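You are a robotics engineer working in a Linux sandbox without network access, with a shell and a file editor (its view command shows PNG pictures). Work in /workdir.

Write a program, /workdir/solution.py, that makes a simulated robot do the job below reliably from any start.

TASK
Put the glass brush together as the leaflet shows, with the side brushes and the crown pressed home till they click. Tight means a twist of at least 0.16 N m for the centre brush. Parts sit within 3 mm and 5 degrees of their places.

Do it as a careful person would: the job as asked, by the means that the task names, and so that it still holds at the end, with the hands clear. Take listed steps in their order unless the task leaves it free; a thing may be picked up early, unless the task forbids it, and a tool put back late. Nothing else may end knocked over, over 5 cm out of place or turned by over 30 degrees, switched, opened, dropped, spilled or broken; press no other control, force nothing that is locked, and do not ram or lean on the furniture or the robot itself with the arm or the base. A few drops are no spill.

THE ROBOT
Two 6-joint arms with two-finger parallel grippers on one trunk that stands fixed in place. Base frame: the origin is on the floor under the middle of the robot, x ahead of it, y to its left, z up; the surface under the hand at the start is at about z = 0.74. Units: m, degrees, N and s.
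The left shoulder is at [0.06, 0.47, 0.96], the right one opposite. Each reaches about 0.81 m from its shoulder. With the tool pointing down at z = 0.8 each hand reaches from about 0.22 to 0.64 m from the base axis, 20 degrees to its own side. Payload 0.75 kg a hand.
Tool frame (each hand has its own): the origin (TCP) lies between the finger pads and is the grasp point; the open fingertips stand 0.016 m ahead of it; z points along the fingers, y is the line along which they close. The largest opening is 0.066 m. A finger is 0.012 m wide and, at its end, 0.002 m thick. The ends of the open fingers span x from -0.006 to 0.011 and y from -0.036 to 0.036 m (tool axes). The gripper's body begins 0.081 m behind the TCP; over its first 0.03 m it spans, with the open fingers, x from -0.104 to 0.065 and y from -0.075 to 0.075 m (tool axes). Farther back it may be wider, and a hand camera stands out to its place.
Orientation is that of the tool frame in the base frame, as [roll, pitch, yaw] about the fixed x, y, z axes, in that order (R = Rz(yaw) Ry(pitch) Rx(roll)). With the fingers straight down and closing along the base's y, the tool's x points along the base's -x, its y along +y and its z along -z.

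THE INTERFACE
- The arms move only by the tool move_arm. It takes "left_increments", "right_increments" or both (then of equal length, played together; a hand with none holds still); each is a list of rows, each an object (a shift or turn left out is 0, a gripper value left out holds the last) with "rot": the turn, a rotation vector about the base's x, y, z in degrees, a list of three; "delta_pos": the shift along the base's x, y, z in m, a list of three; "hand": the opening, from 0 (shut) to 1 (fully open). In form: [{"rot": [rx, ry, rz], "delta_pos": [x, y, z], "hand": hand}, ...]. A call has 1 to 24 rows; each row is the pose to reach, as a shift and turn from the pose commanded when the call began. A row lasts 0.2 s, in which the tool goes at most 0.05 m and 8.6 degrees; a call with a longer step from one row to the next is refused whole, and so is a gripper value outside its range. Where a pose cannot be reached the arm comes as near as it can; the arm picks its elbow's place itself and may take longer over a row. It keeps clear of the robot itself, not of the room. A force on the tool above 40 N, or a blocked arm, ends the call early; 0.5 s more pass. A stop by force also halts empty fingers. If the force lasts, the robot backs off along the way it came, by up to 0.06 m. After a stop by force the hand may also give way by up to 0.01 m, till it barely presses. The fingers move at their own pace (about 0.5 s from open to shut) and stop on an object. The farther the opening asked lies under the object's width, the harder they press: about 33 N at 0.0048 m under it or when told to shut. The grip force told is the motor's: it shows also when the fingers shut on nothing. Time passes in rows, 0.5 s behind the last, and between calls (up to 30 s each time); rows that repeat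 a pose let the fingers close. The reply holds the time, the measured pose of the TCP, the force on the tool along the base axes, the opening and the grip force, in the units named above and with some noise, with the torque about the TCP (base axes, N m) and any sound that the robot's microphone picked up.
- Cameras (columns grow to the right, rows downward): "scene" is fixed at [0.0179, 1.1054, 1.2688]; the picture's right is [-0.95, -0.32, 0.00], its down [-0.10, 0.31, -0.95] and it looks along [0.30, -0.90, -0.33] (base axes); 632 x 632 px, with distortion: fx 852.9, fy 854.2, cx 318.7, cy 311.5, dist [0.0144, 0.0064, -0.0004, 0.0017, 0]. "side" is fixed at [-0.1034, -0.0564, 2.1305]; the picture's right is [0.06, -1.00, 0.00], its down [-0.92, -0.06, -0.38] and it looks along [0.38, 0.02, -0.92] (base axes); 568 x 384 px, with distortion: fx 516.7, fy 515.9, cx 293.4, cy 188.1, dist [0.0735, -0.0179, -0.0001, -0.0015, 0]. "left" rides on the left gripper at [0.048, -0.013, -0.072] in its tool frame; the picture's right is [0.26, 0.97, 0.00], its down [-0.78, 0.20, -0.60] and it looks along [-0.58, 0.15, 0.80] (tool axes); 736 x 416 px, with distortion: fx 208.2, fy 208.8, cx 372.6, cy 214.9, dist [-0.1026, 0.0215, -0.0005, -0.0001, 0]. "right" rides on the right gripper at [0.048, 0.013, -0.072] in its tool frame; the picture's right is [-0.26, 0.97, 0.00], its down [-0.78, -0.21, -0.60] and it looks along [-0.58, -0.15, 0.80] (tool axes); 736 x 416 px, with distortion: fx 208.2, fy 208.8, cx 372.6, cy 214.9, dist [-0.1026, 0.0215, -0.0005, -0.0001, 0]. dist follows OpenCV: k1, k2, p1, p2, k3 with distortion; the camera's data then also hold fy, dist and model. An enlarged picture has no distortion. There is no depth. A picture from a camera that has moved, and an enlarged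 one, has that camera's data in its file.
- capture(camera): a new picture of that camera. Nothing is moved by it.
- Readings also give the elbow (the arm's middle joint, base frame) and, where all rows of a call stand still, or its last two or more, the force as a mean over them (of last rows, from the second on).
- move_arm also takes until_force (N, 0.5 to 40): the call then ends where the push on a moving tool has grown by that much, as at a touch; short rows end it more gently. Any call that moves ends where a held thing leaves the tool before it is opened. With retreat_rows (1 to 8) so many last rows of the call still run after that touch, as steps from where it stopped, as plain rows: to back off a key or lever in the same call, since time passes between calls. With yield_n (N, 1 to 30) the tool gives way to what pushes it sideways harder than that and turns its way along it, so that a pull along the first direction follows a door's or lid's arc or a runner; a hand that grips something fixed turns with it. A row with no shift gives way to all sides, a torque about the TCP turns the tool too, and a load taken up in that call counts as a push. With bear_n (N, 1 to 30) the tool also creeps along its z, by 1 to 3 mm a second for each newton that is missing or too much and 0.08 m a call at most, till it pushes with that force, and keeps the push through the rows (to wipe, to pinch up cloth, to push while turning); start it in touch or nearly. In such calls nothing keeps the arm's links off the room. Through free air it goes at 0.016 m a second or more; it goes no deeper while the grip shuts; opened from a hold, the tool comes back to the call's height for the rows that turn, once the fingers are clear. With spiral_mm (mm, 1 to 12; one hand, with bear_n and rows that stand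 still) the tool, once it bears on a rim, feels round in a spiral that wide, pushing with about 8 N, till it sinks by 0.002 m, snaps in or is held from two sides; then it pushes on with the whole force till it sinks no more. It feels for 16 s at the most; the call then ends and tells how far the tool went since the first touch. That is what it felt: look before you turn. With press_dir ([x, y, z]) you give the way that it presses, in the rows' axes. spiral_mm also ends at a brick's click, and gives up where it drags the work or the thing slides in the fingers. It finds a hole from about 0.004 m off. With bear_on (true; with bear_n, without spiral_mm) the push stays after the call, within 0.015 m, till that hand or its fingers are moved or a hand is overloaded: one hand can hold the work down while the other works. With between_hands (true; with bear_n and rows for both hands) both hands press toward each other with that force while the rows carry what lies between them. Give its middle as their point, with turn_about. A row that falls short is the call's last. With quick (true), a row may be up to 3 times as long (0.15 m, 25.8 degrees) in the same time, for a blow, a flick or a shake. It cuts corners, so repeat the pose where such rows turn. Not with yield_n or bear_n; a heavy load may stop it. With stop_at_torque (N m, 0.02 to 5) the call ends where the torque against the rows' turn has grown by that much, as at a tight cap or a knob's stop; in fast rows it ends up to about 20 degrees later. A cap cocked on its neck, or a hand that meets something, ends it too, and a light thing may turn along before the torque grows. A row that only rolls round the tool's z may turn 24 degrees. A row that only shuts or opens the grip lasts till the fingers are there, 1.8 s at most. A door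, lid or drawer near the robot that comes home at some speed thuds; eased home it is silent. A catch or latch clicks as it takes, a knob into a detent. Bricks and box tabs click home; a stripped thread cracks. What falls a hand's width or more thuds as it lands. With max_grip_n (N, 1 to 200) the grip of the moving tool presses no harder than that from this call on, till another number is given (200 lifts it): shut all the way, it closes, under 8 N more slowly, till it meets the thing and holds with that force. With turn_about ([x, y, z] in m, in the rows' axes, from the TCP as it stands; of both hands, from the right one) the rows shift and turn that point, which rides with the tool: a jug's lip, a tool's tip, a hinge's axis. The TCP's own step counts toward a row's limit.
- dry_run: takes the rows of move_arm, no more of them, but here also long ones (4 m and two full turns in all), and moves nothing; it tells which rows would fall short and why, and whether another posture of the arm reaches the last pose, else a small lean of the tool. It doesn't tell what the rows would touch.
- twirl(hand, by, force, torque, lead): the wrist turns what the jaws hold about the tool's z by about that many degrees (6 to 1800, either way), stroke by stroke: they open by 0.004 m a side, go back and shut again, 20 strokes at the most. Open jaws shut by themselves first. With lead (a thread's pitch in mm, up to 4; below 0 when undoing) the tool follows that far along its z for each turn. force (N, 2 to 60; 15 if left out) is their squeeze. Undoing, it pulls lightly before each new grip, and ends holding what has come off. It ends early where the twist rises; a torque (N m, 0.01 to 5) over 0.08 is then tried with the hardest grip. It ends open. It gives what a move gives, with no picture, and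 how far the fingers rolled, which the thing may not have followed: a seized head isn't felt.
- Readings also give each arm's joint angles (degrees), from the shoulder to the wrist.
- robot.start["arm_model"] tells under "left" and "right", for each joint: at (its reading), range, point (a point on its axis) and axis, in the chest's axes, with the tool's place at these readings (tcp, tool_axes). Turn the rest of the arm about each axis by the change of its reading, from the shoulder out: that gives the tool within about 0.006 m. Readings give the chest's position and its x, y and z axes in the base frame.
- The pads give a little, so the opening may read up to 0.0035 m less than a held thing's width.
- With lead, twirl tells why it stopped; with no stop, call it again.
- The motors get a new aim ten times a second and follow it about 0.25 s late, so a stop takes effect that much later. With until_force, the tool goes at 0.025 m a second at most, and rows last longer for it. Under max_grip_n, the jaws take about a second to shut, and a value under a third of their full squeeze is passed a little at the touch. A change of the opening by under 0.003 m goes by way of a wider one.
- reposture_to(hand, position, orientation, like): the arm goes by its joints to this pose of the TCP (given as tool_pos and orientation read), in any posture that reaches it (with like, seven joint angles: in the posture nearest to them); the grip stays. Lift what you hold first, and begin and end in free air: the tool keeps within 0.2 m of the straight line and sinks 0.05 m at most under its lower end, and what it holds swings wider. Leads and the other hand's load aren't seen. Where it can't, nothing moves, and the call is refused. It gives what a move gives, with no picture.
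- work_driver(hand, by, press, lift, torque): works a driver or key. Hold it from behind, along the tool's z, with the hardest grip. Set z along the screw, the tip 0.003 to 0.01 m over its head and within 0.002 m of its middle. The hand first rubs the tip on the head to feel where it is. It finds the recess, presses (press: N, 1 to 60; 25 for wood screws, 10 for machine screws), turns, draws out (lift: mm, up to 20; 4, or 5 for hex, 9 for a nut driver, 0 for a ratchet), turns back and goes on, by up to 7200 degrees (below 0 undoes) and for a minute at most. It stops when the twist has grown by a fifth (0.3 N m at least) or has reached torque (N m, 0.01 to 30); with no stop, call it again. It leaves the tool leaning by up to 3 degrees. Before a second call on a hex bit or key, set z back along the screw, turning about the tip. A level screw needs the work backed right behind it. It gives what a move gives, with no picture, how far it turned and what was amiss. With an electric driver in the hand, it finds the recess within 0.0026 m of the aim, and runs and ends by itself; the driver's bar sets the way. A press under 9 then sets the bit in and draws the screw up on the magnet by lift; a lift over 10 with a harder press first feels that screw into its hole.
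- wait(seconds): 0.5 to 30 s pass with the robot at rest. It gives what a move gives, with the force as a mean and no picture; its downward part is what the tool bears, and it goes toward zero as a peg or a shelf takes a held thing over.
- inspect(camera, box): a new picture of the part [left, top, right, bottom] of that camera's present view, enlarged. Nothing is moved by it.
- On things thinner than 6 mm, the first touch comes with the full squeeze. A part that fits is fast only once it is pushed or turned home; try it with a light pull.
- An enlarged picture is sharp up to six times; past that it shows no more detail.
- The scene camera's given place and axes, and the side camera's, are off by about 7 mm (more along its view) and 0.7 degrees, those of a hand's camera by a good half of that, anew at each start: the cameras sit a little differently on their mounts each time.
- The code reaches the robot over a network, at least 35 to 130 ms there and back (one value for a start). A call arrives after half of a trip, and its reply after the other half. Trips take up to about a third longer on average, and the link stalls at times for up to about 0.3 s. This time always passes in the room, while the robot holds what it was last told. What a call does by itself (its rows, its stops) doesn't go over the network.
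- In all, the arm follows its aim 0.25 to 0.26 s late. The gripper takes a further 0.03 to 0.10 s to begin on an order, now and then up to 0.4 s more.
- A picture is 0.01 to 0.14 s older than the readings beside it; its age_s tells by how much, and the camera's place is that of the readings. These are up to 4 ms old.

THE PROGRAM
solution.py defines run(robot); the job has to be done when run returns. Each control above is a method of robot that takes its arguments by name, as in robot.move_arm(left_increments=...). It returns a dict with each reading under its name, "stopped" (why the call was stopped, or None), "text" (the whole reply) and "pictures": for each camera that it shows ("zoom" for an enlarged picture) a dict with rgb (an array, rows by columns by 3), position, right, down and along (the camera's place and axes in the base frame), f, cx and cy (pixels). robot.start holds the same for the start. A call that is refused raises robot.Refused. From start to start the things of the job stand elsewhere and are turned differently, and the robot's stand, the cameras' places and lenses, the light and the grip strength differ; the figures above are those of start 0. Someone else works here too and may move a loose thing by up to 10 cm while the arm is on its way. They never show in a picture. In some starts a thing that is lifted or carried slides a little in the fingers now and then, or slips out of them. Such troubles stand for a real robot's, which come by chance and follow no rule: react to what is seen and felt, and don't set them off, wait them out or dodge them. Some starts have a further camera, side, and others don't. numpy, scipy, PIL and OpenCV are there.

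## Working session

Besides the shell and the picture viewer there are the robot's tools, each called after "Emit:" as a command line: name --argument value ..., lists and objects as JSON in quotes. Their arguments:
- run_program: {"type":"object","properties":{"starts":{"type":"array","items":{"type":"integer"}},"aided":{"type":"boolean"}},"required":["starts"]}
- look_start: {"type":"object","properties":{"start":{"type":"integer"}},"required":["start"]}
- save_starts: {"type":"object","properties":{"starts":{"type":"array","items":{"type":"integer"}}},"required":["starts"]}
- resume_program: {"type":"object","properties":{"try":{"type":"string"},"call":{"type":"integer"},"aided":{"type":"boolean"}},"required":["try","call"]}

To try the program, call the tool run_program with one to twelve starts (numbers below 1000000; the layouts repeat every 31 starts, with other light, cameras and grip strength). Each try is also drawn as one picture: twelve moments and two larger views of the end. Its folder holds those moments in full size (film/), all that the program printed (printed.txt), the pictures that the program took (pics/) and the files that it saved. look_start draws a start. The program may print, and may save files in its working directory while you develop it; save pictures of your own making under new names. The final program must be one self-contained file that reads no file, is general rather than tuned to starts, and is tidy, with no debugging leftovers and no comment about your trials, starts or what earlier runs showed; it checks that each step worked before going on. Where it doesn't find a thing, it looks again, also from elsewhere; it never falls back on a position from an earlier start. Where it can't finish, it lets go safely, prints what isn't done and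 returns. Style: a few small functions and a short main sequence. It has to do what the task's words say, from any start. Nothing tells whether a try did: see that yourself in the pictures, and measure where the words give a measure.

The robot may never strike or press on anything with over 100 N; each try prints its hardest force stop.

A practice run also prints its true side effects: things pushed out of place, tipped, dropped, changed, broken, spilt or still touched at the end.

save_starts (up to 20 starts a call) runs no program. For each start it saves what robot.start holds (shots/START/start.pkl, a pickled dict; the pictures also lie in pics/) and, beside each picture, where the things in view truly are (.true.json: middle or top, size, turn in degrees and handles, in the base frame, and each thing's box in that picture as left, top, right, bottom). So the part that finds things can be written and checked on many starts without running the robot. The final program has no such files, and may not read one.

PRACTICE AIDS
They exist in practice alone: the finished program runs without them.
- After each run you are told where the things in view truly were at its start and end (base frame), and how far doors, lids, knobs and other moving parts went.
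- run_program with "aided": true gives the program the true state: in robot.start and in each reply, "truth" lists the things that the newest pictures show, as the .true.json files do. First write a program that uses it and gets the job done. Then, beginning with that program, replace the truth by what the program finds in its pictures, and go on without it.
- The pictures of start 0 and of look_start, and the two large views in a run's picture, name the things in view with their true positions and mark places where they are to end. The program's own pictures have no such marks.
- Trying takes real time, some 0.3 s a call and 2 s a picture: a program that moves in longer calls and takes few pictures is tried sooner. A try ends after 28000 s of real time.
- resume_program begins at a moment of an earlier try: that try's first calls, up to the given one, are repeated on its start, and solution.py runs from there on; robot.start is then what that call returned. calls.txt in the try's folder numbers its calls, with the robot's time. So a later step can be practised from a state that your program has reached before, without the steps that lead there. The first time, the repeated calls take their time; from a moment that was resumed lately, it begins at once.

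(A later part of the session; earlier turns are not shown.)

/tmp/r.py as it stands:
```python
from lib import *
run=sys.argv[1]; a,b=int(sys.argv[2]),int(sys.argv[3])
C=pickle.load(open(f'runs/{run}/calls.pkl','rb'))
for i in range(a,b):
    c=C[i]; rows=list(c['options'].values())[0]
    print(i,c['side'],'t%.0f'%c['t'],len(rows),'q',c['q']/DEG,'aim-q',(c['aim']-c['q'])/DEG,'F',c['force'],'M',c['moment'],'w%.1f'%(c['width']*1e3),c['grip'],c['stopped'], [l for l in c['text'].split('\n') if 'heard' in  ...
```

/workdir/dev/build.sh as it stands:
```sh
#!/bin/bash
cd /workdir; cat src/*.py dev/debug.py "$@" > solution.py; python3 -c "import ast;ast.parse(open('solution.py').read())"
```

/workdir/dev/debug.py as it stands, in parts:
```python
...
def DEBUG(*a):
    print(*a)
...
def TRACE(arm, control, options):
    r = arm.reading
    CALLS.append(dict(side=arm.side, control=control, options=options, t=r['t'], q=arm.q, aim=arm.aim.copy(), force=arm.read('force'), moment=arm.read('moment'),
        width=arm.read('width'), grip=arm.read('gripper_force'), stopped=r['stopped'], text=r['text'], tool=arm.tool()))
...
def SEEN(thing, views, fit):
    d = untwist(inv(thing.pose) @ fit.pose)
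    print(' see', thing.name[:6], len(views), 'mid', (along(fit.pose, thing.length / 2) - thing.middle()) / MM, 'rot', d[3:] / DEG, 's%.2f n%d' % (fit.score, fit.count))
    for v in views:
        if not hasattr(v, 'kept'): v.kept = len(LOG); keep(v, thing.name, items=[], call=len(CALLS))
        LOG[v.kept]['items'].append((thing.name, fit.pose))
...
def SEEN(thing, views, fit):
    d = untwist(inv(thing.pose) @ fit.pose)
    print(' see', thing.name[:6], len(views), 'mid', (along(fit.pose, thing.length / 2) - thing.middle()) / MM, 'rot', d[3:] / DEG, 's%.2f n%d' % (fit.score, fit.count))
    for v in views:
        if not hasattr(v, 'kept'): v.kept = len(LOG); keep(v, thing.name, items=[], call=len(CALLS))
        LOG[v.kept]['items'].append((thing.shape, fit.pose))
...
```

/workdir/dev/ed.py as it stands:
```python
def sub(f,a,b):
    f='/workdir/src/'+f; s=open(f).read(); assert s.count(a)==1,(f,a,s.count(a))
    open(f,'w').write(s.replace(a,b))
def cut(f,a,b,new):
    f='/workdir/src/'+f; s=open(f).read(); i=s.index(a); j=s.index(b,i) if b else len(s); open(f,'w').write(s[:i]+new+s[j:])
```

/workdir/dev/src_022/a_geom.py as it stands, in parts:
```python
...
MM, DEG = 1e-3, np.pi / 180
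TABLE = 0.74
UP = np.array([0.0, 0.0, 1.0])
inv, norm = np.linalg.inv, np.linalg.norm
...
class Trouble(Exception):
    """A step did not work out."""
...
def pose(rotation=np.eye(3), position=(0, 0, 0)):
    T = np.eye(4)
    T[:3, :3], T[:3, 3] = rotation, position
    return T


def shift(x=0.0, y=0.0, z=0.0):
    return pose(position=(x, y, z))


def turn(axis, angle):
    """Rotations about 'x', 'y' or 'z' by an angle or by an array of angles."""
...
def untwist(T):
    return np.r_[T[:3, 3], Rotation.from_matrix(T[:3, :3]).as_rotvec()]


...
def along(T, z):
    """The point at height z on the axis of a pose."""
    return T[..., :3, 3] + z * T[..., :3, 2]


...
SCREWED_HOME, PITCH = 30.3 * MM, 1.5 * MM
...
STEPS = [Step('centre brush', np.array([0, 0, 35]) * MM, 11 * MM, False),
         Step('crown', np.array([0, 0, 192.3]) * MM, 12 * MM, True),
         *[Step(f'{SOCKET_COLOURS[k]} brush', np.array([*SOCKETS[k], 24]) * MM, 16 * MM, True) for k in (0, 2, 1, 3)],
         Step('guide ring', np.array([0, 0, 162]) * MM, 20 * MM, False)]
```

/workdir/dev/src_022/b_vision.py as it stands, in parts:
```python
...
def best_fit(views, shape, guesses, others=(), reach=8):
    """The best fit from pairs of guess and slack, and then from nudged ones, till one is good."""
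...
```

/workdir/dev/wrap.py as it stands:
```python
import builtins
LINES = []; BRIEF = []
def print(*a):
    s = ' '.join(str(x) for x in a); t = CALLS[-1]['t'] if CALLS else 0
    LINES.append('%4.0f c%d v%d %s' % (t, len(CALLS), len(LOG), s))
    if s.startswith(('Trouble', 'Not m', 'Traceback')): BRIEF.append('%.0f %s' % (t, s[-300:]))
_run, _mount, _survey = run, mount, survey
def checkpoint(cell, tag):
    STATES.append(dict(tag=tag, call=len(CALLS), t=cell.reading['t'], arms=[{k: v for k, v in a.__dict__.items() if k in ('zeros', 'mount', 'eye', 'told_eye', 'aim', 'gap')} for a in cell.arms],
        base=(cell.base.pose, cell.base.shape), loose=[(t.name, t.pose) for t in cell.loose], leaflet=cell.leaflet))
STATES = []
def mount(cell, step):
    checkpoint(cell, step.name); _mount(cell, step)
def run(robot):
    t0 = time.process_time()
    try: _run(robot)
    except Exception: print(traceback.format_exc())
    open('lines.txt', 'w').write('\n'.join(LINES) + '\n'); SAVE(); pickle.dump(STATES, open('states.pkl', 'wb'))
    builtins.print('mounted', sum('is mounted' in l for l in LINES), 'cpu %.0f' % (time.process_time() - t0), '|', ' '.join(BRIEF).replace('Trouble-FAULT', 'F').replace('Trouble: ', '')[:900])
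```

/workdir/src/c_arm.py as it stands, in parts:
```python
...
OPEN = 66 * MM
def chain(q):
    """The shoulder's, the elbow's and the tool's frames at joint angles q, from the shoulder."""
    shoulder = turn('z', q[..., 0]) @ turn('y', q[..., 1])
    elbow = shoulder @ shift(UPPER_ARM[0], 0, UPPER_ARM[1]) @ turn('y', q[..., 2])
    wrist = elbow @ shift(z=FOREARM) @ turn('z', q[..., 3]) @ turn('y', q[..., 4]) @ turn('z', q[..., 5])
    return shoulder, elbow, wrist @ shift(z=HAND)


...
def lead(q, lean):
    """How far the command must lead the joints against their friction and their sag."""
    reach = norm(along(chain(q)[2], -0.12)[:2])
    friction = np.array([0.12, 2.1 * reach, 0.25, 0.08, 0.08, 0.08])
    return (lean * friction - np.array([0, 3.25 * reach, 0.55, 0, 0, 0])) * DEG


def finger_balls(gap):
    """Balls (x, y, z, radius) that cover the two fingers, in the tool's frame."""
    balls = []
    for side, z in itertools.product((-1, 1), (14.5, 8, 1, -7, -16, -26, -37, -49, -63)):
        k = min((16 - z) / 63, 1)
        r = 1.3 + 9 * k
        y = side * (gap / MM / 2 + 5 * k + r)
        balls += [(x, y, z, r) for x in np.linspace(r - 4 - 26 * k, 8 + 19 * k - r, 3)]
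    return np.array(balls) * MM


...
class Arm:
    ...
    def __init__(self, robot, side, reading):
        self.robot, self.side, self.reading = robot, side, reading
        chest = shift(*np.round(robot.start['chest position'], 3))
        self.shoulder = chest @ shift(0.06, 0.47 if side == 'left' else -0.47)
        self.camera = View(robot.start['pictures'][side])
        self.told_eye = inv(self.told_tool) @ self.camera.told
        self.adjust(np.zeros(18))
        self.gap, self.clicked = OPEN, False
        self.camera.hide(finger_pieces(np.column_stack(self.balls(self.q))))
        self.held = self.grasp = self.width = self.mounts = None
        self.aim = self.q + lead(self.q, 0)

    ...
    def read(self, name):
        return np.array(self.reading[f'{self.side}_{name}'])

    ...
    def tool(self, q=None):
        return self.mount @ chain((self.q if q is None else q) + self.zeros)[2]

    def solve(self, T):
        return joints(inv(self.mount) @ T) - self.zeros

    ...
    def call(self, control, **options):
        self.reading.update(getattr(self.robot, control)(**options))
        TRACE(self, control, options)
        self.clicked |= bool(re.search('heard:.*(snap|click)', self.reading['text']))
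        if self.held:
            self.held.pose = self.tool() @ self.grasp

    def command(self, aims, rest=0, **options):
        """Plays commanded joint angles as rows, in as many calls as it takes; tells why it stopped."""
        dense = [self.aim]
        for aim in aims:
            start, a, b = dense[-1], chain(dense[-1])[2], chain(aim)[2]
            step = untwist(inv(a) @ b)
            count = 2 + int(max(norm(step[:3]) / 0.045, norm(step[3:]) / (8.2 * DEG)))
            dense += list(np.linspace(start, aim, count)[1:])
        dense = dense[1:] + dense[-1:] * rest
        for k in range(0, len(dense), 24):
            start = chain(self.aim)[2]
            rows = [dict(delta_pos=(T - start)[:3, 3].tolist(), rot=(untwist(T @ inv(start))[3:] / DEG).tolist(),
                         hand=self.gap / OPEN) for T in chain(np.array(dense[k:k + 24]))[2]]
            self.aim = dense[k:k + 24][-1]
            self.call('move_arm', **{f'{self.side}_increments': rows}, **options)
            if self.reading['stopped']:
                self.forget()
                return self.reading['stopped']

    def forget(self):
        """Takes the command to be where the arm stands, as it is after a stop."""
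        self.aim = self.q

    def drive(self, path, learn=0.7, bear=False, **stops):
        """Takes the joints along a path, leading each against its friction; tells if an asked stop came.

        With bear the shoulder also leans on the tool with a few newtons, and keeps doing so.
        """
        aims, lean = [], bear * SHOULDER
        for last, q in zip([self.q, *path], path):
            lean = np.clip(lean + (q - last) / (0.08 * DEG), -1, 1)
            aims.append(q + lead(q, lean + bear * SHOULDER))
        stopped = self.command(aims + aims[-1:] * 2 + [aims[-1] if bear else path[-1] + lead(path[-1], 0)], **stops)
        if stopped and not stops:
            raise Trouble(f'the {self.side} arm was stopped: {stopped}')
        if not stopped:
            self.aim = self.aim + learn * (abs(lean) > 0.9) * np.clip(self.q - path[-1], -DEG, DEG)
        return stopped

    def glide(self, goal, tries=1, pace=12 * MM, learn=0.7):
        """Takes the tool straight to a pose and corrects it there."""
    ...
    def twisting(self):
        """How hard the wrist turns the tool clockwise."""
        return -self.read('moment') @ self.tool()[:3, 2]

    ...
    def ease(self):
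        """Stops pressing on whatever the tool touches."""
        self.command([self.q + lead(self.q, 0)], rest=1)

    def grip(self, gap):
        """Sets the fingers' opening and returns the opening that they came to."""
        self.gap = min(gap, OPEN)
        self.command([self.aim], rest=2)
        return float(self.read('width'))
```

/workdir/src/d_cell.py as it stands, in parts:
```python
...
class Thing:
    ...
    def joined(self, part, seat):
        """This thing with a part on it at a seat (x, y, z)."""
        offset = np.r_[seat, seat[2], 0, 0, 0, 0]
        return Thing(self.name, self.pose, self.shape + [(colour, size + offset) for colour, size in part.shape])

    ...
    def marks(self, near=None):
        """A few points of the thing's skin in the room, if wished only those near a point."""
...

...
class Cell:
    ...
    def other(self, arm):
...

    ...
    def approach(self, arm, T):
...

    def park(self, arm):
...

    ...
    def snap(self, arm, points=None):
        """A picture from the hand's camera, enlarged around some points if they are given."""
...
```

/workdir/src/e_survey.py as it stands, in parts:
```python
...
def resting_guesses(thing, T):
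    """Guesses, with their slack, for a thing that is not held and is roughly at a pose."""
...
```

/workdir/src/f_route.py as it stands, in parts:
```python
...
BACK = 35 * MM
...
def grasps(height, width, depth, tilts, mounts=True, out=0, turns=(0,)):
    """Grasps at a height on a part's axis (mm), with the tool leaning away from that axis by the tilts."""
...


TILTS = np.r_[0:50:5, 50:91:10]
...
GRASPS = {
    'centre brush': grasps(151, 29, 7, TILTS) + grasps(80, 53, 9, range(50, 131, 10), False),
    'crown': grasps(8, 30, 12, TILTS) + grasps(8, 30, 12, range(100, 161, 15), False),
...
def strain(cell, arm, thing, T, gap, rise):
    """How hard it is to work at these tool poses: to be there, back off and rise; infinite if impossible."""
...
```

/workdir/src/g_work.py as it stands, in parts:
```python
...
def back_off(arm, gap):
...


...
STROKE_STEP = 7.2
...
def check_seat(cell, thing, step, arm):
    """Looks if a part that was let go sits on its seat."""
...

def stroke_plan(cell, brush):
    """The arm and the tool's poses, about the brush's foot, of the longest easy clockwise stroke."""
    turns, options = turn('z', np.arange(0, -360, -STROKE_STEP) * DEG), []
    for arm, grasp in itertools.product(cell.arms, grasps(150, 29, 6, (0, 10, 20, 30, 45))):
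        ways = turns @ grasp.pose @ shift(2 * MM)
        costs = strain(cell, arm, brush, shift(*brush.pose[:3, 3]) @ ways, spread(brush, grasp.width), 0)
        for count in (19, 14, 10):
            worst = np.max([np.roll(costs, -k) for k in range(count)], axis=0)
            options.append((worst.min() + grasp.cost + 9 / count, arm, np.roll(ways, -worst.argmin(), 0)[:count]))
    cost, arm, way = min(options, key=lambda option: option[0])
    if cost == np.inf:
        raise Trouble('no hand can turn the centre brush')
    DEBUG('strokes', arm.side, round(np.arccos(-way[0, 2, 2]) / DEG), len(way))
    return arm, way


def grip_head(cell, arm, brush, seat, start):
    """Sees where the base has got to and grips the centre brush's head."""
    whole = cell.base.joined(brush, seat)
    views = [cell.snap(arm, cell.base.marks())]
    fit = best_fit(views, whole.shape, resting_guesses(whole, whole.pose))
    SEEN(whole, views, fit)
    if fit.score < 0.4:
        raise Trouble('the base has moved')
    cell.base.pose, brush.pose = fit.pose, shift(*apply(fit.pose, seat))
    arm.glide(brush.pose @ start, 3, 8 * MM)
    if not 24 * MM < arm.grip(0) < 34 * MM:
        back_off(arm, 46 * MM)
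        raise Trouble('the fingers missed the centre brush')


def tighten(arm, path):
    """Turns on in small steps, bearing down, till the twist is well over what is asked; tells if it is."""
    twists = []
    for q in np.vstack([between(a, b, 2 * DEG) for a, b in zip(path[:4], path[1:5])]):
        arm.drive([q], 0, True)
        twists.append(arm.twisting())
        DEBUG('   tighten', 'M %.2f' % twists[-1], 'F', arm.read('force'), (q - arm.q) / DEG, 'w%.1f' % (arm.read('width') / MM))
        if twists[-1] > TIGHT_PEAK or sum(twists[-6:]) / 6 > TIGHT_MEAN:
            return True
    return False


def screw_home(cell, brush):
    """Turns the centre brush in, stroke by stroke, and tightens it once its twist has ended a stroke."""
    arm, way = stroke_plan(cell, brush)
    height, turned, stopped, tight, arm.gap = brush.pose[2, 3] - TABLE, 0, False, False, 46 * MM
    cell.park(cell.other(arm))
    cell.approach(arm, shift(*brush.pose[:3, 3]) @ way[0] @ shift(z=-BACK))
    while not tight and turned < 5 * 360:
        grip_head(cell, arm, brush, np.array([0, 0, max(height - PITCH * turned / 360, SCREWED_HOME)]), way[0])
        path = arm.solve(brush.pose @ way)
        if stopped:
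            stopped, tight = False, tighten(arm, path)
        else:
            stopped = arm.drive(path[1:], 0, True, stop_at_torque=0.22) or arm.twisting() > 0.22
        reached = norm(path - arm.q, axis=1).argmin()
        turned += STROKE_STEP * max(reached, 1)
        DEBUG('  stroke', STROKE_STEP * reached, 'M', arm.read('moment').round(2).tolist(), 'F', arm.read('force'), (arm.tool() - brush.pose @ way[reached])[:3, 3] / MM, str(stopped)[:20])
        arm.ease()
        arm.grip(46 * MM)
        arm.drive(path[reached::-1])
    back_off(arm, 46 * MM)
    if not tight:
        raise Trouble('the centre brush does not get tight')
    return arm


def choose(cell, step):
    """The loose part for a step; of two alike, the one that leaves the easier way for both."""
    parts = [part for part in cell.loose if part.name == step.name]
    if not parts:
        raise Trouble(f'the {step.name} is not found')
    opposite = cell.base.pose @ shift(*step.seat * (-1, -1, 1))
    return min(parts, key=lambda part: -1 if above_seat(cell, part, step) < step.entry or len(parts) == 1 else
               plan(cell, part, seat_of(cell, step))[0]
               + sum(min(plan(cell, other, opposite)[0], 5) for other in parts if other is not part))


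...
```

```bash
cd /workdir; export PYTHONPATH=$PYTHONPATH:dev; cp -r src dev/src_025; python3 - <<'E'
from ed import *
f='src/c_arm.py'
sub(f,'''def finger_balls(gap):''','''def spaced(a, b):
    """Joint angles from a (left out) to b, so close together that one row can take each step."""
    b = a + (b - a + np.pi) % (2 * np.pi) - np.pi
    step = untwist(inv(chain(a)[2]) @ chain(b)[2])
    stops = np.linspace(a, b, 2 + int(max(norm(step[:3]) / 0.045, norm(step[3:]) / (8.2 * DEG))))
    return [b] if len(stops) == 2 else [q for pair in zip(stops, stops[1:]) for q in spaced(*pair)]


def finger_balls(gap):''')
cut(f,'''        for aim in aims:
            start, a, b''','''    def drive(self''','''        for aim in aims:
            dense += spaced(dense[-1], aim)
        dense = dense[1:] + dense[-1:] * rest
        for k in range(0, len(dense), 24):
            start = chain(self.aim)[2]
            rows = [dict(delta_pos=(T - start)[:3, 3].tolist(), rot=(untwist(T @ inv(start))[3:] / DEG).tolist(),
                         hand=self.gap / OPEN) for T in chain(np.array(dense[k:k + 24]))[2]]
            self.call('move_arm', **{f'{self.side}_increments': rows}, **options)
            self.aim = self.still() if self.reading['stopped'] else dense[k:k + 24][-1]
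            TRACE(self, 'move_arm', dict(rows=rows, **options))
            if self.reading['stopped']:
                return self.reading['stopped']

    def still(self):
        """The command that holds the arm where it stands."""
        return self.q + lead(self.q, 0)

''')
sub(f,"        TRACE(self, control, options)\n","")
sub(f,"self.aim = self.q + lead(self.q, 0)","self.aim = self.still()")
sub(f,"self.command([self.q + lead(self.q, 0)], rest=1)","self.command([self.still()], rest=1)")
E
sed -n '/    def call/,/    def glide/p' src/c_arm.py; cat dev/ed.py
```

```text
    def call(self, control, **options):
        self.reading.update(getattr(self.robot, control)(**options))
        TRACE(self, control, options)
        self.clicked |= bool(re.search('heard:.*(snap|click)', self.reading['text']))
        if self.held:
            self.held.pose = self.tool() @ self.grasp

    def command(self, aims, rest=0, **options):
        """Plays commanded joint angles as rows, in as many calls as it takes; tells why it stopped."""
        dense = [self.aim]
        for aim in aims:
            start, a, b = dense[-1], chain(dense[-1])[2], chain(aim)[2]
            step = untwist(inv(a) @ b)
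            count = 2 + int(max(norm(step[:3]) / 0.045, norm(step[3:]) / (8.2 * DEG)))
            dense += list(np.linspace(start, aim, count)[1:])
        dense = dense[1:] + dense[-1:] * rest
        for k in range(0, len(dense), 24):
            start = chain(self.aim)[2]
            rows = [dict(delta_pos=(T - start)[:3, 3].tolist(), rot=(untwist(T @ inv(start))[3:] / DEG).tolist(),
                         hand=self.gap / OPEN) for T in chain(np.array(dense[k:k + 24]))[2]]
            self.aim = dense[k:k + 24][-1]
            self.call('move_arm', **{f'{self.side}_increments': rows}, **options)
            if self.reading['stopped']:
                self.forget()
                return self.reading['stopped']

    def forget(self):
        """Takes the command to be where the arm stands, as it is after a stop."""
        self.aim = self.q

    def drive(self, path, learn=0.7, bear=False, **stops):
        """Takes the joints along a path, leading each against its friction; tells if an asked stop came.

        With bear the shoulder also leans on the tool with a few newtons, and keeps doing so.
        """
        aims, lean = [], bear * SHOULDER
        for last, q in zip([self.q, *path], path):
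            lean = np.clip(lean + (q - last) / (0.08 * DEG), -1, 1)
            aims.append(q + lead(q, lean + bear * SHOULDER))
        stopped = self.command(aims + aims[-1:] * 2 + [aims[-1] if bear else path[-1] + lead(path[-1], 0)], **stops)
        if stopped and not stops:
            raise Trouble(f'the {self.side} arm was stopped: {stopped}')
        if not stopped:
            self.aim = self.aim + learn * (abs(lean) > 0.9) * np.clip(self.q - path[-1], -DEG, DEG)
        return stopped

    def glide(self, goal, tries=1, pace=12 * MM, learn=0.7):
def sub(f,a,b):
    f='/workdir/src/'+f; s=open(f).read(); assert s.count(a)==1,(f,a,s.count(a))
    open(f,'w').write(s.replace(a,b))
def cut(f,a,b,new):
    f='/workdir/src/'+f; s=open(f).read(); i=s.index(a); j=s.index(b,i) if b else len(s); open(f,'w').write(s[:i]+new+s[j:])Traceback (most recent call last):
  File "<stdin>", line 3, in <module>
  File "/workdir/dev/ed.py", line 2, in sub
    f='/workdir/src/'+f; s=open(f).read(); assert s.count(a)==1,(f,a,s.count(a))
                           ~~~~^^^
FileNotFoundError: [Errno 2] No such file or directory: '/workdir/src/src/c_arm.py'
```

```bash
cd /workdir; export PYTHONPATH=$PYTHONPATH:dev; grep -n "\.call(\|forget" src/*.py; python3 - <<'E'
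from ed import *
f='c_arm.py'
sub(f,'''def finger_balls(gap):''','''def spaced(a, b):
    """Joint angles from a (left out) to b, so close together that one row can take each step."""
    b = a + (b - a + np.pi) % (2 * np.pi) - np.pi
    step = untwist(inv(chain(a)[2]) @ chain(b)[2])
    stops = np.linspace(a, b, 2 + int(max(norm(step[:3]) / 0.045, norm(step[3:]) / (8.2 * DEG))))
    return [b] if len(stops) == 2 else [q for pair in zip(stops, stops[1:]) for q in spaced(*pair)]


def finger_balls(gap):''')
cut(f,'''    def call(self''','''    def drive(self''','''    def still(self):
        """The command that holds the arm where it stands."""
        return self.q + lead(self.q, 0)

    def play(self, aims, stops):
        """One call of the robot, with a row for each of these commanded joint angles."""
        start = chain(self.aim)[2]
        rows = [dict(delta_pos=(T - start)[:3, 3].tolist(), rot=(untwist(T @ inv(start))[3:] / DEG).tolist(),
                     hand=self.gap / OPEN) for T in chain(np.array(aims))[2]]
        self.reading.update(self.robot.move_arm(**{f'{self.side}_increments': rows}, **stops))
        self.aim = self.still() if self.reading['stopped'] else aims[-1]
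        TRACE(self, 'move_arm', dict(rows=rows, **stops))
        self.clicked |= bool(re.search('heard:.*(snap|click)', self.reading['text']))
        if self.held:
            self.held.pose = self.tool() @ self.grasp

    def command(self, aims, rest=0, **stops):
        """Plays commanded joint angles in as many calls as it takes; tells why it stopped."""
        dense = [self.aim]
        for aim in aims:
            dense += spaced(dense[-1], aim)
        dense = dense[1:] + dense[-1:] * rest
        for k in range(0, len(dense), 24):
            self.play(dense[k:k + 24], stops)
            if self.reading['stopped']:
                return self.reading['stopped']

''')
sub(f,"self.aim = self.q + lead(self.q, 0)","self.aim = self.still()")
sub(f,"self.command([self.q + lead(self.q, 0)], rest=1)","self.command([self.still()], rest=1)")
f='g_work.py'
cut(f,'def stroke_plan','def tighten','''def stroke_plan(cell, brush):
    """The arm and the tool's poses, about the base's middle, of the longest easy clockwise stroke."""
    turns, options = turn('z', np.arange(0, -360, -STROKE_STEP) * DEG), []
    for arm, grasp in itertools.product(cell.arms, grasps(185, 29, 6, (0, 10, 20, 30, 45))):
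        ways = turns @ grasp.pose @ shift(2 * MM)
        costs = strain(cell, arm, brush, shift(*cell.base.pose[:3, 3]) @ ways, OPEN, 5 * MM)
        for count in (19, 14, 10):
            worst = np.max([np.roll(costs, -k) for k in range(count)], axis=0)
            options.append((worst.min() + grasp.cost + 9 / count, arm, np.roll(ways, -worst.argmin(), 0)[:count]))
    cost, arm, way = min(options, key=lambda option: option[0])
    if cost == np.inf:
        raise Trouble('no hand can turn the centre brush')
    DEBUG('strokes', arm.side, round(np.arccos(-way[0, 2, 2]) / DEG), len(way))
    return arm, way


def grip_head(cell, arm, brush, height, way):
    """Sees where the base has got to and grips the centre brush's head; returns the stroke from there."""
    whole = cell.base.joined(brush, height * UP)
    views = [cell.snap(arm, cell.base.marks())]
    fit = best_fit(views, whole.shape, resting_guesses(whole, whole.pose))
    SEEN(whole, views, fit)
    if fit.score < 0.4:
        raise Trouble('the base has moved')
    cell.base.pose, brush.pose = fit.pose, fit.pose @ shift(z=height)
    way = shift(*along(fit.pose, 0.18) - 0.18 * UP) @ way
    arm.glide(way[0], 3, 8 * MM)
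    if not 24 * MM < arm.grip(0) < 34 * MM:
        back_off(arm, OPEN)
        raise Trouble('the fingers missed the centre brush')
    DEBUG('  grip err', (arm.tool() - way[0])[:3, 3] / MM)
    return shift(z=(arm.tool() - way[0])[2, 3] - 0.5 * MM) @ way


''')
cut(f,'def screw_home','def choose','''def screw_home(cell, brush):
    """Turns the centre brush in, stroke by stroke, and tightens it once its twist has ended a stroke.

    The hand bears down to start the thread, and near its end so that the base does not turn along.
    """
    arm, way = stroke_plan(cell, brush)
    start, turned, stopped, tight, arm.gap = brush.pose[2, 3] - TABLE, 0, False, False, OPEN
    cell.park(cell.other(arm))
    cell.approach(arm, shift(*cell.base.pose[:3, 3]) @ way[0] @ shift(z=-BACK))
    while not tight and turned < 5 * 360:
        left = max(start - PITCH * turned / 360 - SCREWED_HOME, 0)
        stroke = grip_head(cell, arm, brush, SCREWED_HOME + left, way)
        path = arm.solve(stroke)
        if stopped:
            stopped, tight = False, tighten(arm, path)
        else:
            stopped = arm.drive(path[1:], 0, turned == 0 or left < 1.4 * MM, stop_at_torque=0.22)
            stopped = stopped or left < 0.8 * MM and arm.twisting() > 0.22
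        reached = norm(path - arm.q, axis=1).argmin()
        turned += STROKE_STEP * max(reached, 1)
        DEBUG('  stroke %.0f %.0f left %.1f' % (STROKE_STEP * reached, turned, left / MM), 'M %.2f' % arm.twisting(), 'F', arm.read('force'), (arm.tool() - stroke[reached])[:3, 3] / MM, str(stopped)[:20])
        arm.ease()
        arm.grip(OPEN)
        arm.drive(arm.solve(shift(z=5 * MM) @ stroke[reached::-1]))
        DEBUG('  back', (arm.tool() - stroke[0])[:3, 3] / MM)
    back_off(arm, OPEN)
    if not tight:
        raise Trouble('the centre brush does not get tight')
    return arm


''')
E
cat > /tmp/x.py <<'E'
BENCH = ('023_start17', 108)
def experiment(cell, brush):
    step = STEPS[0]._replace(seat=np.array([0, 0, SCREWED_HOME]))
    check_seat(cell, brush, step, screw_home(cell, brush))
E
dev/build.sh dev/wrap.py dev/bench.py /tmp/x.py
```

```text
src/c_arm.py:133:            self.call('move_arm', **{f'{self.side}_increments': rows}, **options)
src/c_arm.py:135:                self.forget()
src/c_arm.py:138:    def forget(self):
```

Emit:
resume_program --try "023_start17" --call 143 --aided true

```text
start 17: the program ran to its end; ended at 424 s after 11 calls; force stops 0; side effects: none; picture: runs/026_start17/film.png
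truly, at the start (base frame, m): brush base middle [0.496, 0.028, 0.763], turned -6.0 degrees; guide ring middle [0.523, -0.276, 0.753], turned -179.0 degrees; centre brush middle [0.559, -0.158, 0.827], turned 96.0 degrees; crown brush middle [0.444, -0.451, 0.757], turned 5.0 degrees; side brush middle [0.441, 0.367, 0.819], turned 124.0 degrees; side brush middle [0.566, 0.23, 0.819], turned 91.0 degrees; side brush middle [0.458, 0.257, 0.771], turned -126.0 degrees; side brush middle [0.529, 0.346, 0.819], turned 101.0 degrees; side brush board middle [0.435, 0.24, 0.753], turned -90.0 degrees; centre brush board middle [0.419, -0.29, 0.752], turned -84.0 degrees; glass brush leaflet middle [0.755, 0.036, 0.873], turned -74.0 degrees
truly, at the end (base frame, m): brush base middle [0.496, 0.028, 0.763], turned -6.0 degrees; guide ring middle [0.523, -0.276, 0.753], turned -179.0 degrees; centre brush middle [0.496, 0.028, 0.862], turned 144.0 degrees; crown brush middle [0.444, -0.451, 0.757], turned 5.0 degrees; side brush middle [0.441, 0.367, 0.819], turned 124.0 degrees; side brush middle [0.566, 0.23, 0.819], turned 91.0 degrees; side brush middle [0.458, 0.257, 0.771], turned -126.0 degrees; side brush middle [0.529, 0.346, 0.819], turned 101.0 degrees; side brush board middle [0.435, 0.24, 0.753], turned -90.0 degrees; glass brush leaflet middle [0.755, 0.036, 0.873], turned -74.0 degrees; centre brush board middle [0.419, -0.29, 0.752], turned -84.0 degrees
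mounted 0 cpu 0 | 424    ~~~~~~~~~~^^^^^^^^^^^^^
  File "solution.py", line 1367, in screw_home
    stroke = grip_head(cell, arm, brush, SCREWED_HOME + left, way)
  File "solution.py", line 1339, in grip_head
    raise Trouble('the fingers missed the centre brush')
<run_path>.the fingers missed the centre brush
```

```bash
cd /workdir; grep -v "TRUE.*brush base" runs/026_start17/lines.txt | cut -c1-150
```

```text
   0 c0 v0 strokes left 30 14
 413 c3 v0       TRUE {'name': 'centre brush', 'centre': [0.496, 0.028, 0.862], 'yaw': 141.0, 'tilt': 0, 'foot_top_z': [0.775, 0.949]}
 413 c3 v0  see base 1 mid [-0.2  0.5  0.5] rot [ 0.1  0.1 -0. ] s0.77 n337
 424 c9 v1 Traceback (most recent call last):
  File "solution.py", line 1549, in run
    try: _run(robot)
         ~~~~^^^^^^^
  File "solution.py", line 1581, in _run
    experiment(cell, brush)
    ~~~~~~~~~~^^^^^^^^^^^^^
  File "solution.py", line 1585, in experiment
    check_seat(cell, brush, step, screw_home(cell, brush))
                                  ~~~~~~~~~~^^^^^^^^^^^^^
  File "solution.py", line 1367, in screw_home
    stroke = grip_head(cell, arm, brush, SCREWED_HOME + left, way)
  File "solution.py", line 1339, in grip_head
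    raise Trouble('the fingers missed the centre brush')
<run_path>.Trouble: the fingers missed the centre brush
```

```bash
cd /workdir; export PYTHONPATH=$PYTHONPATH:dev; python3 /tmp/r.py 026_start17 0 9; python3 /tmp/r.py 025_start17 0 9; cp runs/026_start17/film/$(ls runs/026_start17/film | tail -3 | head -1) /tmp/a.png
```

```text
0 left t410 24 q [-56.46  39.23  47.13  29.03  74.3  -53.81] aim-q [-0.22 -0.86  0.84  0.65 -0.96 -0.73] F [ 0.8 -0.6  3.3] M [0.02 0.08 0.03] w65.9 0.0 None []
1 left t411 4 q [-57.9   41.11  47.63  32.01  74.05 -56.48] aim-q [ 0.05 -2.12  0.58  0.25 -0.78 -0.57] F [  7.3 -11.7   4.1] M [0.22 0.16 0.19] w65.9 0.0 None []
2 left t413 6 q [-57.24  43.14  48.74  32.49  71.46 -57.84] aim-q [-0.06 -1.99 -0.15 -0.05 -0.74  0.15] F [ 3.4 -4.  -0.3] M [0.07 0.02 0.02] w65.9 0.0 None []
3 left t416 8 q [-55.82  46.64  48.41  32.44  67.94 -57.51] aim-q [ 0.04 -2.08 -0.52  0.02 -0.37 -0.01] F [-0.6  0.2 -2.6] M [-0.08 -0.13 -0.06] w65.9 0.0 None []
4 left t417 4 q [-55.8   46.35  49.3   32.48  66.99 -58.07] aim-q [ 0.02 -1.79 -1.4  -0.02  0.59  0.55] F [ 11.8 -18.4   3.1] M [0.22 0.2  0.18] w65.9 0.0 None []
5 left t419 4 q [-55.82  46.42  49.19  32.57  67.65 -57.74] aim-q [ 0.04 -1.86 -1.3  -0.1  -0.07  0.22] F [-3.4  5.  -4. ] M [-0.23 -0.1  -0.17] w65.9 0.0 None []
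6 left t420 3 q [-55.89  46.3   49.33  32.45  67.44 -57.68] aim-q [ 0.11 -1.77 -0.91  0.02  0.19  0.01] F [ 3.5 -7.3 -0.1] M [ 0.18 -0.02  0.15] w52.0 31.0 None []
7 left t422 3 q [-55.8   46.23  49.7   32.56  67.2  -57.63] aim-q [ 0.01 -1.69 -1.28 -0.09  0.42 -0.04] F [ 10.9 -17.1   2.1] M [0.23 0.21 0.17] w65.9 0.1 None []
8 left t424 8 q [-57.19  42.01  51.02  32.47  69.97 -57.65] aim-q [-0.1  -1.23 -1.05  0.03  0.37 -0.12] F [-6.8 10.2 -3.3] M [-0.17 -0.18 -0.14] w65.9 0.2 None []
0 left t410 24 q [-56.52  39.    47.58  29.33  73.79 -54.15] aim-q [-0.12 -0.65  0.48  0.35 -0.54 -0.38] F [0.3 0.4 3.2] M [0.04 0.12 0.06] w65.9 0.0 None []
1 left t412 4 q [-57.81  40.99  47.67  32.08  74.09 -56.64] aim-q [-0.   -2.02  0.62  0.18 -0.91 -0.4 ] F [-5.3  9.4 -3.9] M [-0.21 -0.2  -0.1 ] w65.9 0.0 None []
2 left t413 6 q [-57.21  42.92  48.97  32.41  71.62 -57.53] aim-q [-0.04 -1.79 -0.31  0.04 -0.99 -0.15] F [-3.5  7.1 -3. ] M [ 0.04 -0.01  0.  ] w65.9 0.0 None []
3 left t416 8 q [-55.78  46.85  48.65  32.46  67.22 -57.55] aim-q [ 0.   -2.24 -0.84  0.    0.39  0.05] F [  8.5 -13.8   0.6] M [0.19 0.08 0.13] w65.9 0.0 None []
4 left t418 4 q [-55.77  46.06  48.42  32.43  67.56 -57.72] aim-q [-0.01 -1.45 -0.61  0.03  0.04  0.22] F [  7.3 -11.4   3.8] M [0.21 0.11 0.13] w65.9 0.0 None []
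5 left t419 4 q [-55.77  46.62  48.35  32.53  67.65 -57.74] aim-q [-0.01 -2.01 -0.54 -0.07 -0.04  0.24] F [ 1.6 -1.6 -1.2] M [-0.24 -0.05 -0.19] w65.9 0.0 None []
6 left t421 3 q [-55.79  46.43  48.76  32.82  67.47 -58.15] aim-q [ 0.   -1.74 -0.95 -0.36  0.13  0.48] F [ 12.4 -17.9   4.9] M [0.26 0.22 0.16] w28.5 31.0 None []
7 left t424 16 q [-40.4   46.23  48.93 -18.69  67.29  62.41] aim-q [-0.01 -0.94 -2.58 -0.15  1.62 -0.12] F [-12.   10.   -0.9] M [-0.36  0.02  0.16] w28.6 30.8 None []
8 left t426 2 q [-40.44  46.    49.42 -18.63  66.77  62.05] aim-q [ 0.04 -1.66 -1.04 -0.06  0.52  0.36] F [ 16.3 -13.5   6.2] M [ 0.25  0.82 -0.13] w28.6 31.0 None []
```

```bash
cd /workdir; export PYTHONPATH=$PYTHONPATH:dev; python3 - <<'E'
from ed import *
f='g_work.py'
sub(f,'''    for arm, grasp in itertools.product(cell.arms, grasps(185, 29, 6, (0, 10, 20, 30, 45))):
''','''    holds = [grasp for tilt in (0, 10, 20, 30, 45) for grasp in grasps(186 + tilt / 6, 29, 6, [tilt])]
    for arm, grasp in itertools.product(cell.arms, holds):
''')
sub('f_route.py',"grasps(151, 29, 7, TILTS)","grasps(153, 29, 7, TILTS)")
E
dev/build.sh dev/wrap.py dev/bench.py /tmp/x.py
```

```text
(no output)
```

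Emit:
resume_program --try "023_start17" --call 143 --aided true

```text
start 17: the program ran to its end; ended at 662 s after 133 calls; force stops 0; side effects: none; picture: runs/027_start17/film.png
truly, at the start (base frame, m): brush base middle [0.496, 0.028, 0.763], turned -6.0 degrees; guide ring middle [0.523, -0.276, 0.753], turned -179.0 degrees; centre brush middle [0.559, -0.158, 0.827], turned 96.0 degrees; crown brush middle [0.444, -0.451, 0.757], turned 5.0 degrees; side brush middle [0.441, 0.367, 0.819], turned 124.0 degrees; side brush middle [0.566, 0.23, 0.819], turned 91.0 degrees; side brush middle [0.458, 0.257, 0.771], turned -126.0 degrees; side brush middle [0.529, 0.346, 0.819], turned 101.0 degrees; side brush board middle [0.435, 0.24, 0.753], turned -90.0 degrees; centre brush board middle [0.419, -0.29, 0.752], turned -84.0 degrees; glass brush leaflet middle [0.755, 0.036, 0.873], turned -74.0 degrees
truly, at the end (base frame, m): brush base middle [0.527, 0.04, 0.763], turned -30.0 degrees; guide ring middle [0.523, -0.276, 0.753], turned -179.0 degrees; centre brush middle [0.527, 0.04, 0.857], turned 117.0 degrees; crown brush middle [0.444, -0.451, 0.757], turned 5.0 degrees; side brush middle [0.441, 0.367, 0.819], turned 124.0 degrees; side brush middle [0.566, 0.23, 0.819], turned 91.0 degrees; side brush middle [0.458, 0.257, 0.771], turned -126.0 degrees; side brush middle [0.529, 0.346, 0.819], turned 101.0 degrees; side brush board middle [0.435, 0.24, 0.753], turned -90.0 degrees; glass brush leaflet middle [0.755, 0.036, 0.873], turned -74.0 degrees; centre brush board middle [0.419, -0.29, 0.752], turned -84.0 degrees
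mounted 0 cpu 6 |
```

```bash
cd /workdir; grep -v "TRUE.*brush base" runs/027_start17/lines.txt | sed 's/.name.: .centre brush., .centre.: //; s/, .tilt.*//' | cut -c1-150
```

```text
   0 c0 v0 strokes left 30 14
 413 c3 v0       TRUE {[0.496, 0.028, 0.862], 'yaw': 141.0
 413 c3 v0  see base 1 mid [-0.3  0.5  0.5] rot [ 0.1  0.1 -0. ] s0.79 n318
 420 c7 v1   grip err [-2.7  1.4 -6.1]
 425 c8 v1   stroke 94 94 left 3.7 M 0.07 F [-18.4  20.    7.8] [6.8 7.  0.1] False
 431 c11 v1   back [-0.6 -1.2  4.5]
 431 c11 v1       TRUE {[0.502, 0.031, 0.861], 'yaw': 50.0
 431 c11 v1  see base 1 mid [6.  2.8 0.1] rot [-0.1  0.  -4.9] s0.75 n387
 438 c15 v2   grip err [0.2 0.9 0.2]
 442 c16 v2   stroke 94 187 left 3.3 M 0.00 F [-15.7  13.4  -1.6] [2.4 3.1 0.5] False
 449 c19 v2   back [0.1 0.6 7.9]
 449 c19 v2       TRUE {[0.504, 0.032, 0.861], 'yaw': -43.0
 449 c19 v2  see base 1 mid [ 1.9  0.6 -0.2] rot [ 0.   0.  -1.6] s0.77 n370
 454 c22 v3   grip err [0.8 1.1 0.3]
 458 c23 v3   stroke 94 281 left 2.9 M 0.19 F [ 5.8 -3.   2.3] [0.8 2.1 0.2] False
 465 c26 v3   back [-1.2 -0.8  4.5]
 465 c26 v3       TRUE {[0.504, 0.032, 0.86], 'yaw': -137.0
 465 c26 v3  see base 1 mid [0.6 0.4 0.1] rot [ 0.  -0.1 -0.4] s0.76 n365
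 469 c29 v4   grip err [0.8 0.8 1.3]
 475 c30 v4   stroke 94 374 left 2.5 M 0.13 F [-0.5  1.2 -0.5] [ 0.6  1.5 -0.2] False
 481 c33 v4   back [-0.4 -0.4  3.4]
 481 c33 v4       TRUE {[0.505, 0.032, 0.86], 'yaw': 128.0
 481 c33 v4  see base 1 mid [ 0.1 -0.3 -0.1] rot [-0.   0.  -0.1] s0.75 n373
 487 c37 v5   grip err [2.2 0.5 1.2]
 492 c38 v5   stroke 94 468 left 2.2 M 0.12 F [-1.   0.9  0.2] [ 0.9  1.1 -0.1] False
 498 c41 v5   back [-0.4 -0.8  3.7]
 498 c41 v5       TRUE {[0.505, 0.032, 0.86], 'yaw': 33.0
 498 c41 v5  see base 1 mid [ 0.9  0.5 -0.1] rot [ 0.  -0.  -0.6] s0.75 n358
 504 c45 v6   grip err [-0.4  0.9  1.2]
 510 c46 v6   stroke 94 562 left 1.8 M 0.14 F [-10.5   9.5  -0.3] [2.1 2.8 0.2] False
 516 c49 v6   back [-1.6 -1.1  1.7]
 516 c49 v6       TRUE {[0.507, 0.033, 0.859], 'yaw': -59.0
 516 c49 v6  see base 1 mid [1.8 0.5 0. ] rot [ 0.   0.  -1.4] s0.77 n365
 523 c53 v7   grip err [-0.1  1.1  1. ]
 526 c54 v7   stroke 94 655 left 1.4 M 0.20 F [-17.3  15.7   5. ] [ 3.4  3.4 -0. ] False
 533 c57 v7   back [-0.4  1.5  3.9]
 533 c57 v7       TRUE {[0.51, 0.034, 0.859], 'yaw': -151.0
 533 c57 v7  see base 1 mid [2.9 1.5 0.2] rot [ 0.  -0.  -2.2] s0.76 n371
 536 c59 v8   grip err [-0.1  0.7 -0.2]
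 542 c60 v8   stroke 94 749 left 1.0 M 0.06 F [-19.1  18.1   5.6] [5.7 3.9 0.1] False
 548 c63 v8   back [-0.5 -0.7  4.7]
 548 c63 v8       TRUE {[0.515, 0.036, 0.859], 'yaw': 116.0
 548 c63 v8  see base 1 mid [ 4.8  1.6 -0.1] rot [-0.   0.1 -3.7] s0.76 n359
 554 c67 v9   grip err [0.1 1.  0.2]
 561 c68 v9   stroke 94 842 left 0.6 M 0.08 F [-12.6  12.2   7.8] [ 1.7  2.  -0.1] False
 567 c71 v9   back [-1.4  0.4  6. ]
 567 c71 v9       TRUE {[0.516, 0.036, 0.858], 'yaw': 24.0
 567 c71 v9  see base 1 mid [ 0.7  0.2 -0. ] rot [ 0.  -0.1 -0.4] s0.74 n373
 573 c75 v10   grip err [ 0.2  1.1 -0.6]
 578 c76 v10   stroke 94 936 left 0.2 M 0.10 F [-20.   18.6   6.5] [2.2 2.3 0.2] False
 584 c79 v10   back [-1.1 -0.3  9.4]
 584 c79 v10       TRUE {[0.517, 0.037, 0.858], 'yaw': -69.0
 584 c79 v10  see base 1 mid [1.3 0.6 0.1] rot [ 0.   0.  -0.9] s0.76 n373
 591 c83 v11   grip err [-0.2  1.1  0.7]
 595 c84 v11   stroke 94 1030 left 0.0 M 0.04 F [-19.9  17.9   4.9] [ 4.6  3.3 -0.1] False
 602 c87 v11   back [-0.1 -1.1  6.4]
 602 c87 v11       TRUE {[0.521, 0.038, 0.857], 'yaw': -162.0
 602 c87 v11  see base 1 mid [3.6 1.2 0.1] rot [-0.   0.1 -2.7] s0.76 n390
 608 c91 v12   grip err [0.3 1.1 0.9]
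 612 c92 v12   stroke 72 1102 left 0.0 M -0.09 F [12.3 -8.6  8.2] [2.3 2.  0.2] stopped in row 11 (l
 618 c95 v12   back [-2.2 -0.3  3.7]
 618 c95 v12       TRUE {[0.522, 0.038, 0.857], 'yaw': 125.0
 618 c95 v12  see base 1 mid [ 1.2  0.1 -0.4] rot [-0.  -0.  -0.8] s0.75 n365
 624 c99 v13   grip err [-1.7  1.1  1.8]
 625 c100 v13    tighten M 0.30 F [-18.9  21.    9.2] [ 0.1  0.   0.1 -0.3 -0.5  0.8] w28.5
 627 c101 v13    tighten M 0.21 F [  8.2 -15.    8.6] [ 0.1 -0.1  0.3 -0.3 -0.6  0.7] w28.5
 628 c102 v13    tighten M 0.15 F [  8.2 -15.2   9.3] [-0.  -0.2  0.5 -0.5 -0.6  0.9] w28.5
 630 c103 v13    tighten M 0.23 F [  8.7 -15.6   8. ] [-0.1 -0.5  1.  -0.3 -1.   0.5] w28.5
 631 c104 v13    tighten M 0.12 F [  9.2 -13.8   7.6] [-0.1 -0.4  0.8 -0.5 -0.7  0.5] w28.5
 632 c105 v13    tighten M 0.20 F [ 10.4 -14.2   7.3] [-0.2 -0.5  1.  -0.5 -0.8  0.6] w28.5
 634 c106 v13    tighten M 0.33 F [ 4.9 -5.9  4.1] [-0.1 -0.1  0.2 -0.8 -0.3  1.2] w28.5
 635 c107 v13    tighten M 0.27 F [  9.9 -13.7   7.9] [-0.2 -0.2  0.4 -0.7 -0.5  1. ] w28.5
 637 c108 v13    tighten M 0.32 F [  9.9 -14.    7.9] [-0.3 -0.2  0.4 -0.6 -0.4  0.9] w28.5
 638 c109 v13    tighten M 0.43 F [ 11.2 -13.4   7.6] [-0.3 -0.3  0.7 -0.6 -0.6  1.6] w28.6
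 638 c109 v13   stroke 7 1109 left 0.0 M 0.43 F [ 11.2 -13.4   7.6] [4.2 3.9 0.3] False
 642 c112 v13   back [-0.5  0.8  0.7]
 651 c115 v13       TRUE {[0.527, 0.04, 0.857], 'yaw': 117.0
 662 c117 v13       TRUE {[0.527, 0.04, 0.857], 'yaw': 117.0
 662 c117 v13  see base 2 mid [ 6.9  2.  -0.4] rot [-0.   0.2 -4.1] s0.52 n589
 662 c117 v15  see centre 2 mid [0.4 0.2 0. ] rot [-0.  -0.1  0. ] s0.62 n617
 662 c117 v15   above seat 0.0
```

```bash
cd /workdir; export PYTHONPATH=$PYTHONPATH:dev; grep -nE ' (58[0-9]|59[0-9]|60[0-9])\.' runs/027_start17/calls.txt | head -20; cat > /tmp/x.py <<'E'
BENCH = ('023_start17', 108)
def experiment(cell, brush):
    arm, way = stroke_plan(cell, brush)
    arm.gap = OPEN
    cell.park(cell.other(arm))
    cell.approach(arm, shift(*cell.base.pose[:3, 3]) @ way[0] @ shift(z=-BACK))
    for k in range(14):
        stroke = grip_head(cell, arm, brush, max(35 - 0.39 * k, 30.3) * MM, way)
        path = arm.solve(stroke)
        stopped = arm.drive(path[1:], 0, False, stop_at_torque=0.15)
        reached = norm(path - arm.q, axis=1).argmin()
        print('stroke', reached, 'M %.2f' % arm.twisting(), arm.read('force'), (arm.tool() - stroke[reached])[:3, 3] / MM, (path[reached] - arm.q) / DEG, stopped)
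        arm.ease(); arm.grip(OPEN)
        arm.drive(arm.solve(shift(z=5 * MM) @ stroke[reached::-1]))
    cell.snap(arm, cell.base.marks())
E
dev/build.sh dev/wrap.py dev/bench.py /tmp/x.py
```

```text
232:232 580.4 s move_arm
233:233 584.4 s move_arm
234:234 584.5 s inspect
235:235 586.4 s move_arm
236:236 587.8 s move_arm
237:237 589.4 s move_arm
238:238 590.8 s move_arm
239:239 595.4 s move_arm
240:240 596.4 s move_arm
241:241 597.9 s move_arm
242:242 601.9 s move_arm
243:243 602.0 s inspect
244:244 603.7 s move_arm
245:245 605.1 s move_arm
246:246 606.6 s move_arm
247:247 608.0 s move_arm
```

Emit:
resume_program --try "023_start17" --call 143 --aided true

```text
start 17: the program ran to its end; ended at 650 s after 124 calls; force stops 0; side effects: none; picture: runs/028_start17/film.png
truly, at the start (base frame, m): brush base middle [0.496, 0.028, 0.763], turned -6.0 degrees; guide ring middle [0.523, -0.276, 0.753], turned -179.0 degrees; centre brush middle [0.559, -0.158, 0.827], turned 96.0 degrees; crown brush middle [0.444, -0.451, 0.757], turned 5.0 degrees; side brush middle [0.441, 0.367, 0.819], turned 124.0 degrees; side brush middle [0.566, 0.23, 0.819], turned 91.0 degrees; side brush middle [0.458, 0.257, 0.771], turned -126.0 degrees; side brush middle [0.529, 0.346, 0.819], turned 101.0 degrees; side brush board middle [0.435, 0.24, 0.753], turned -90.0 degrees; centre brush board middle [0.419, -0.29, 0.752], turned -84.0 degrees; glass brush leaflet middle [0.755, 0.036, 0.873], turned -74.0 degrees
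truly, at the end (base frame, m): brush base middle [0.508, 0.035, 0.763], turned -19.0 degrees; guide ring middle [0.523, -0.276, 0.753], turned -179.0 degrees; centre brush middle [0.508, 0.035, 0.857], turned 130.0 degrees; crown brush middle [0.444, -0.451, 0.757], turned 5.0 degrees; side brush middle [0.441, 0.367, 0.819], turned 124.0 degrees; side brush middle [0.566, 0.23, 0.819], turned 91.0 degrees; side brush middle [0.458, 0.257, 0.771], turned -126.0 degrees; side brush middle [0.529, 0.346, 0.819], turned 101.0 degrees; glass brush leaflet middle [0.755, 0.036, 0.873], turned -74.0 degrees; side brush board middle [0.435, 0.24, 0.753], turned -90.0 degrees; centre brush board middle [0.419, -0.29, 0.752], turned -84.0 degrees
mounted 0 cpu 6 |
```

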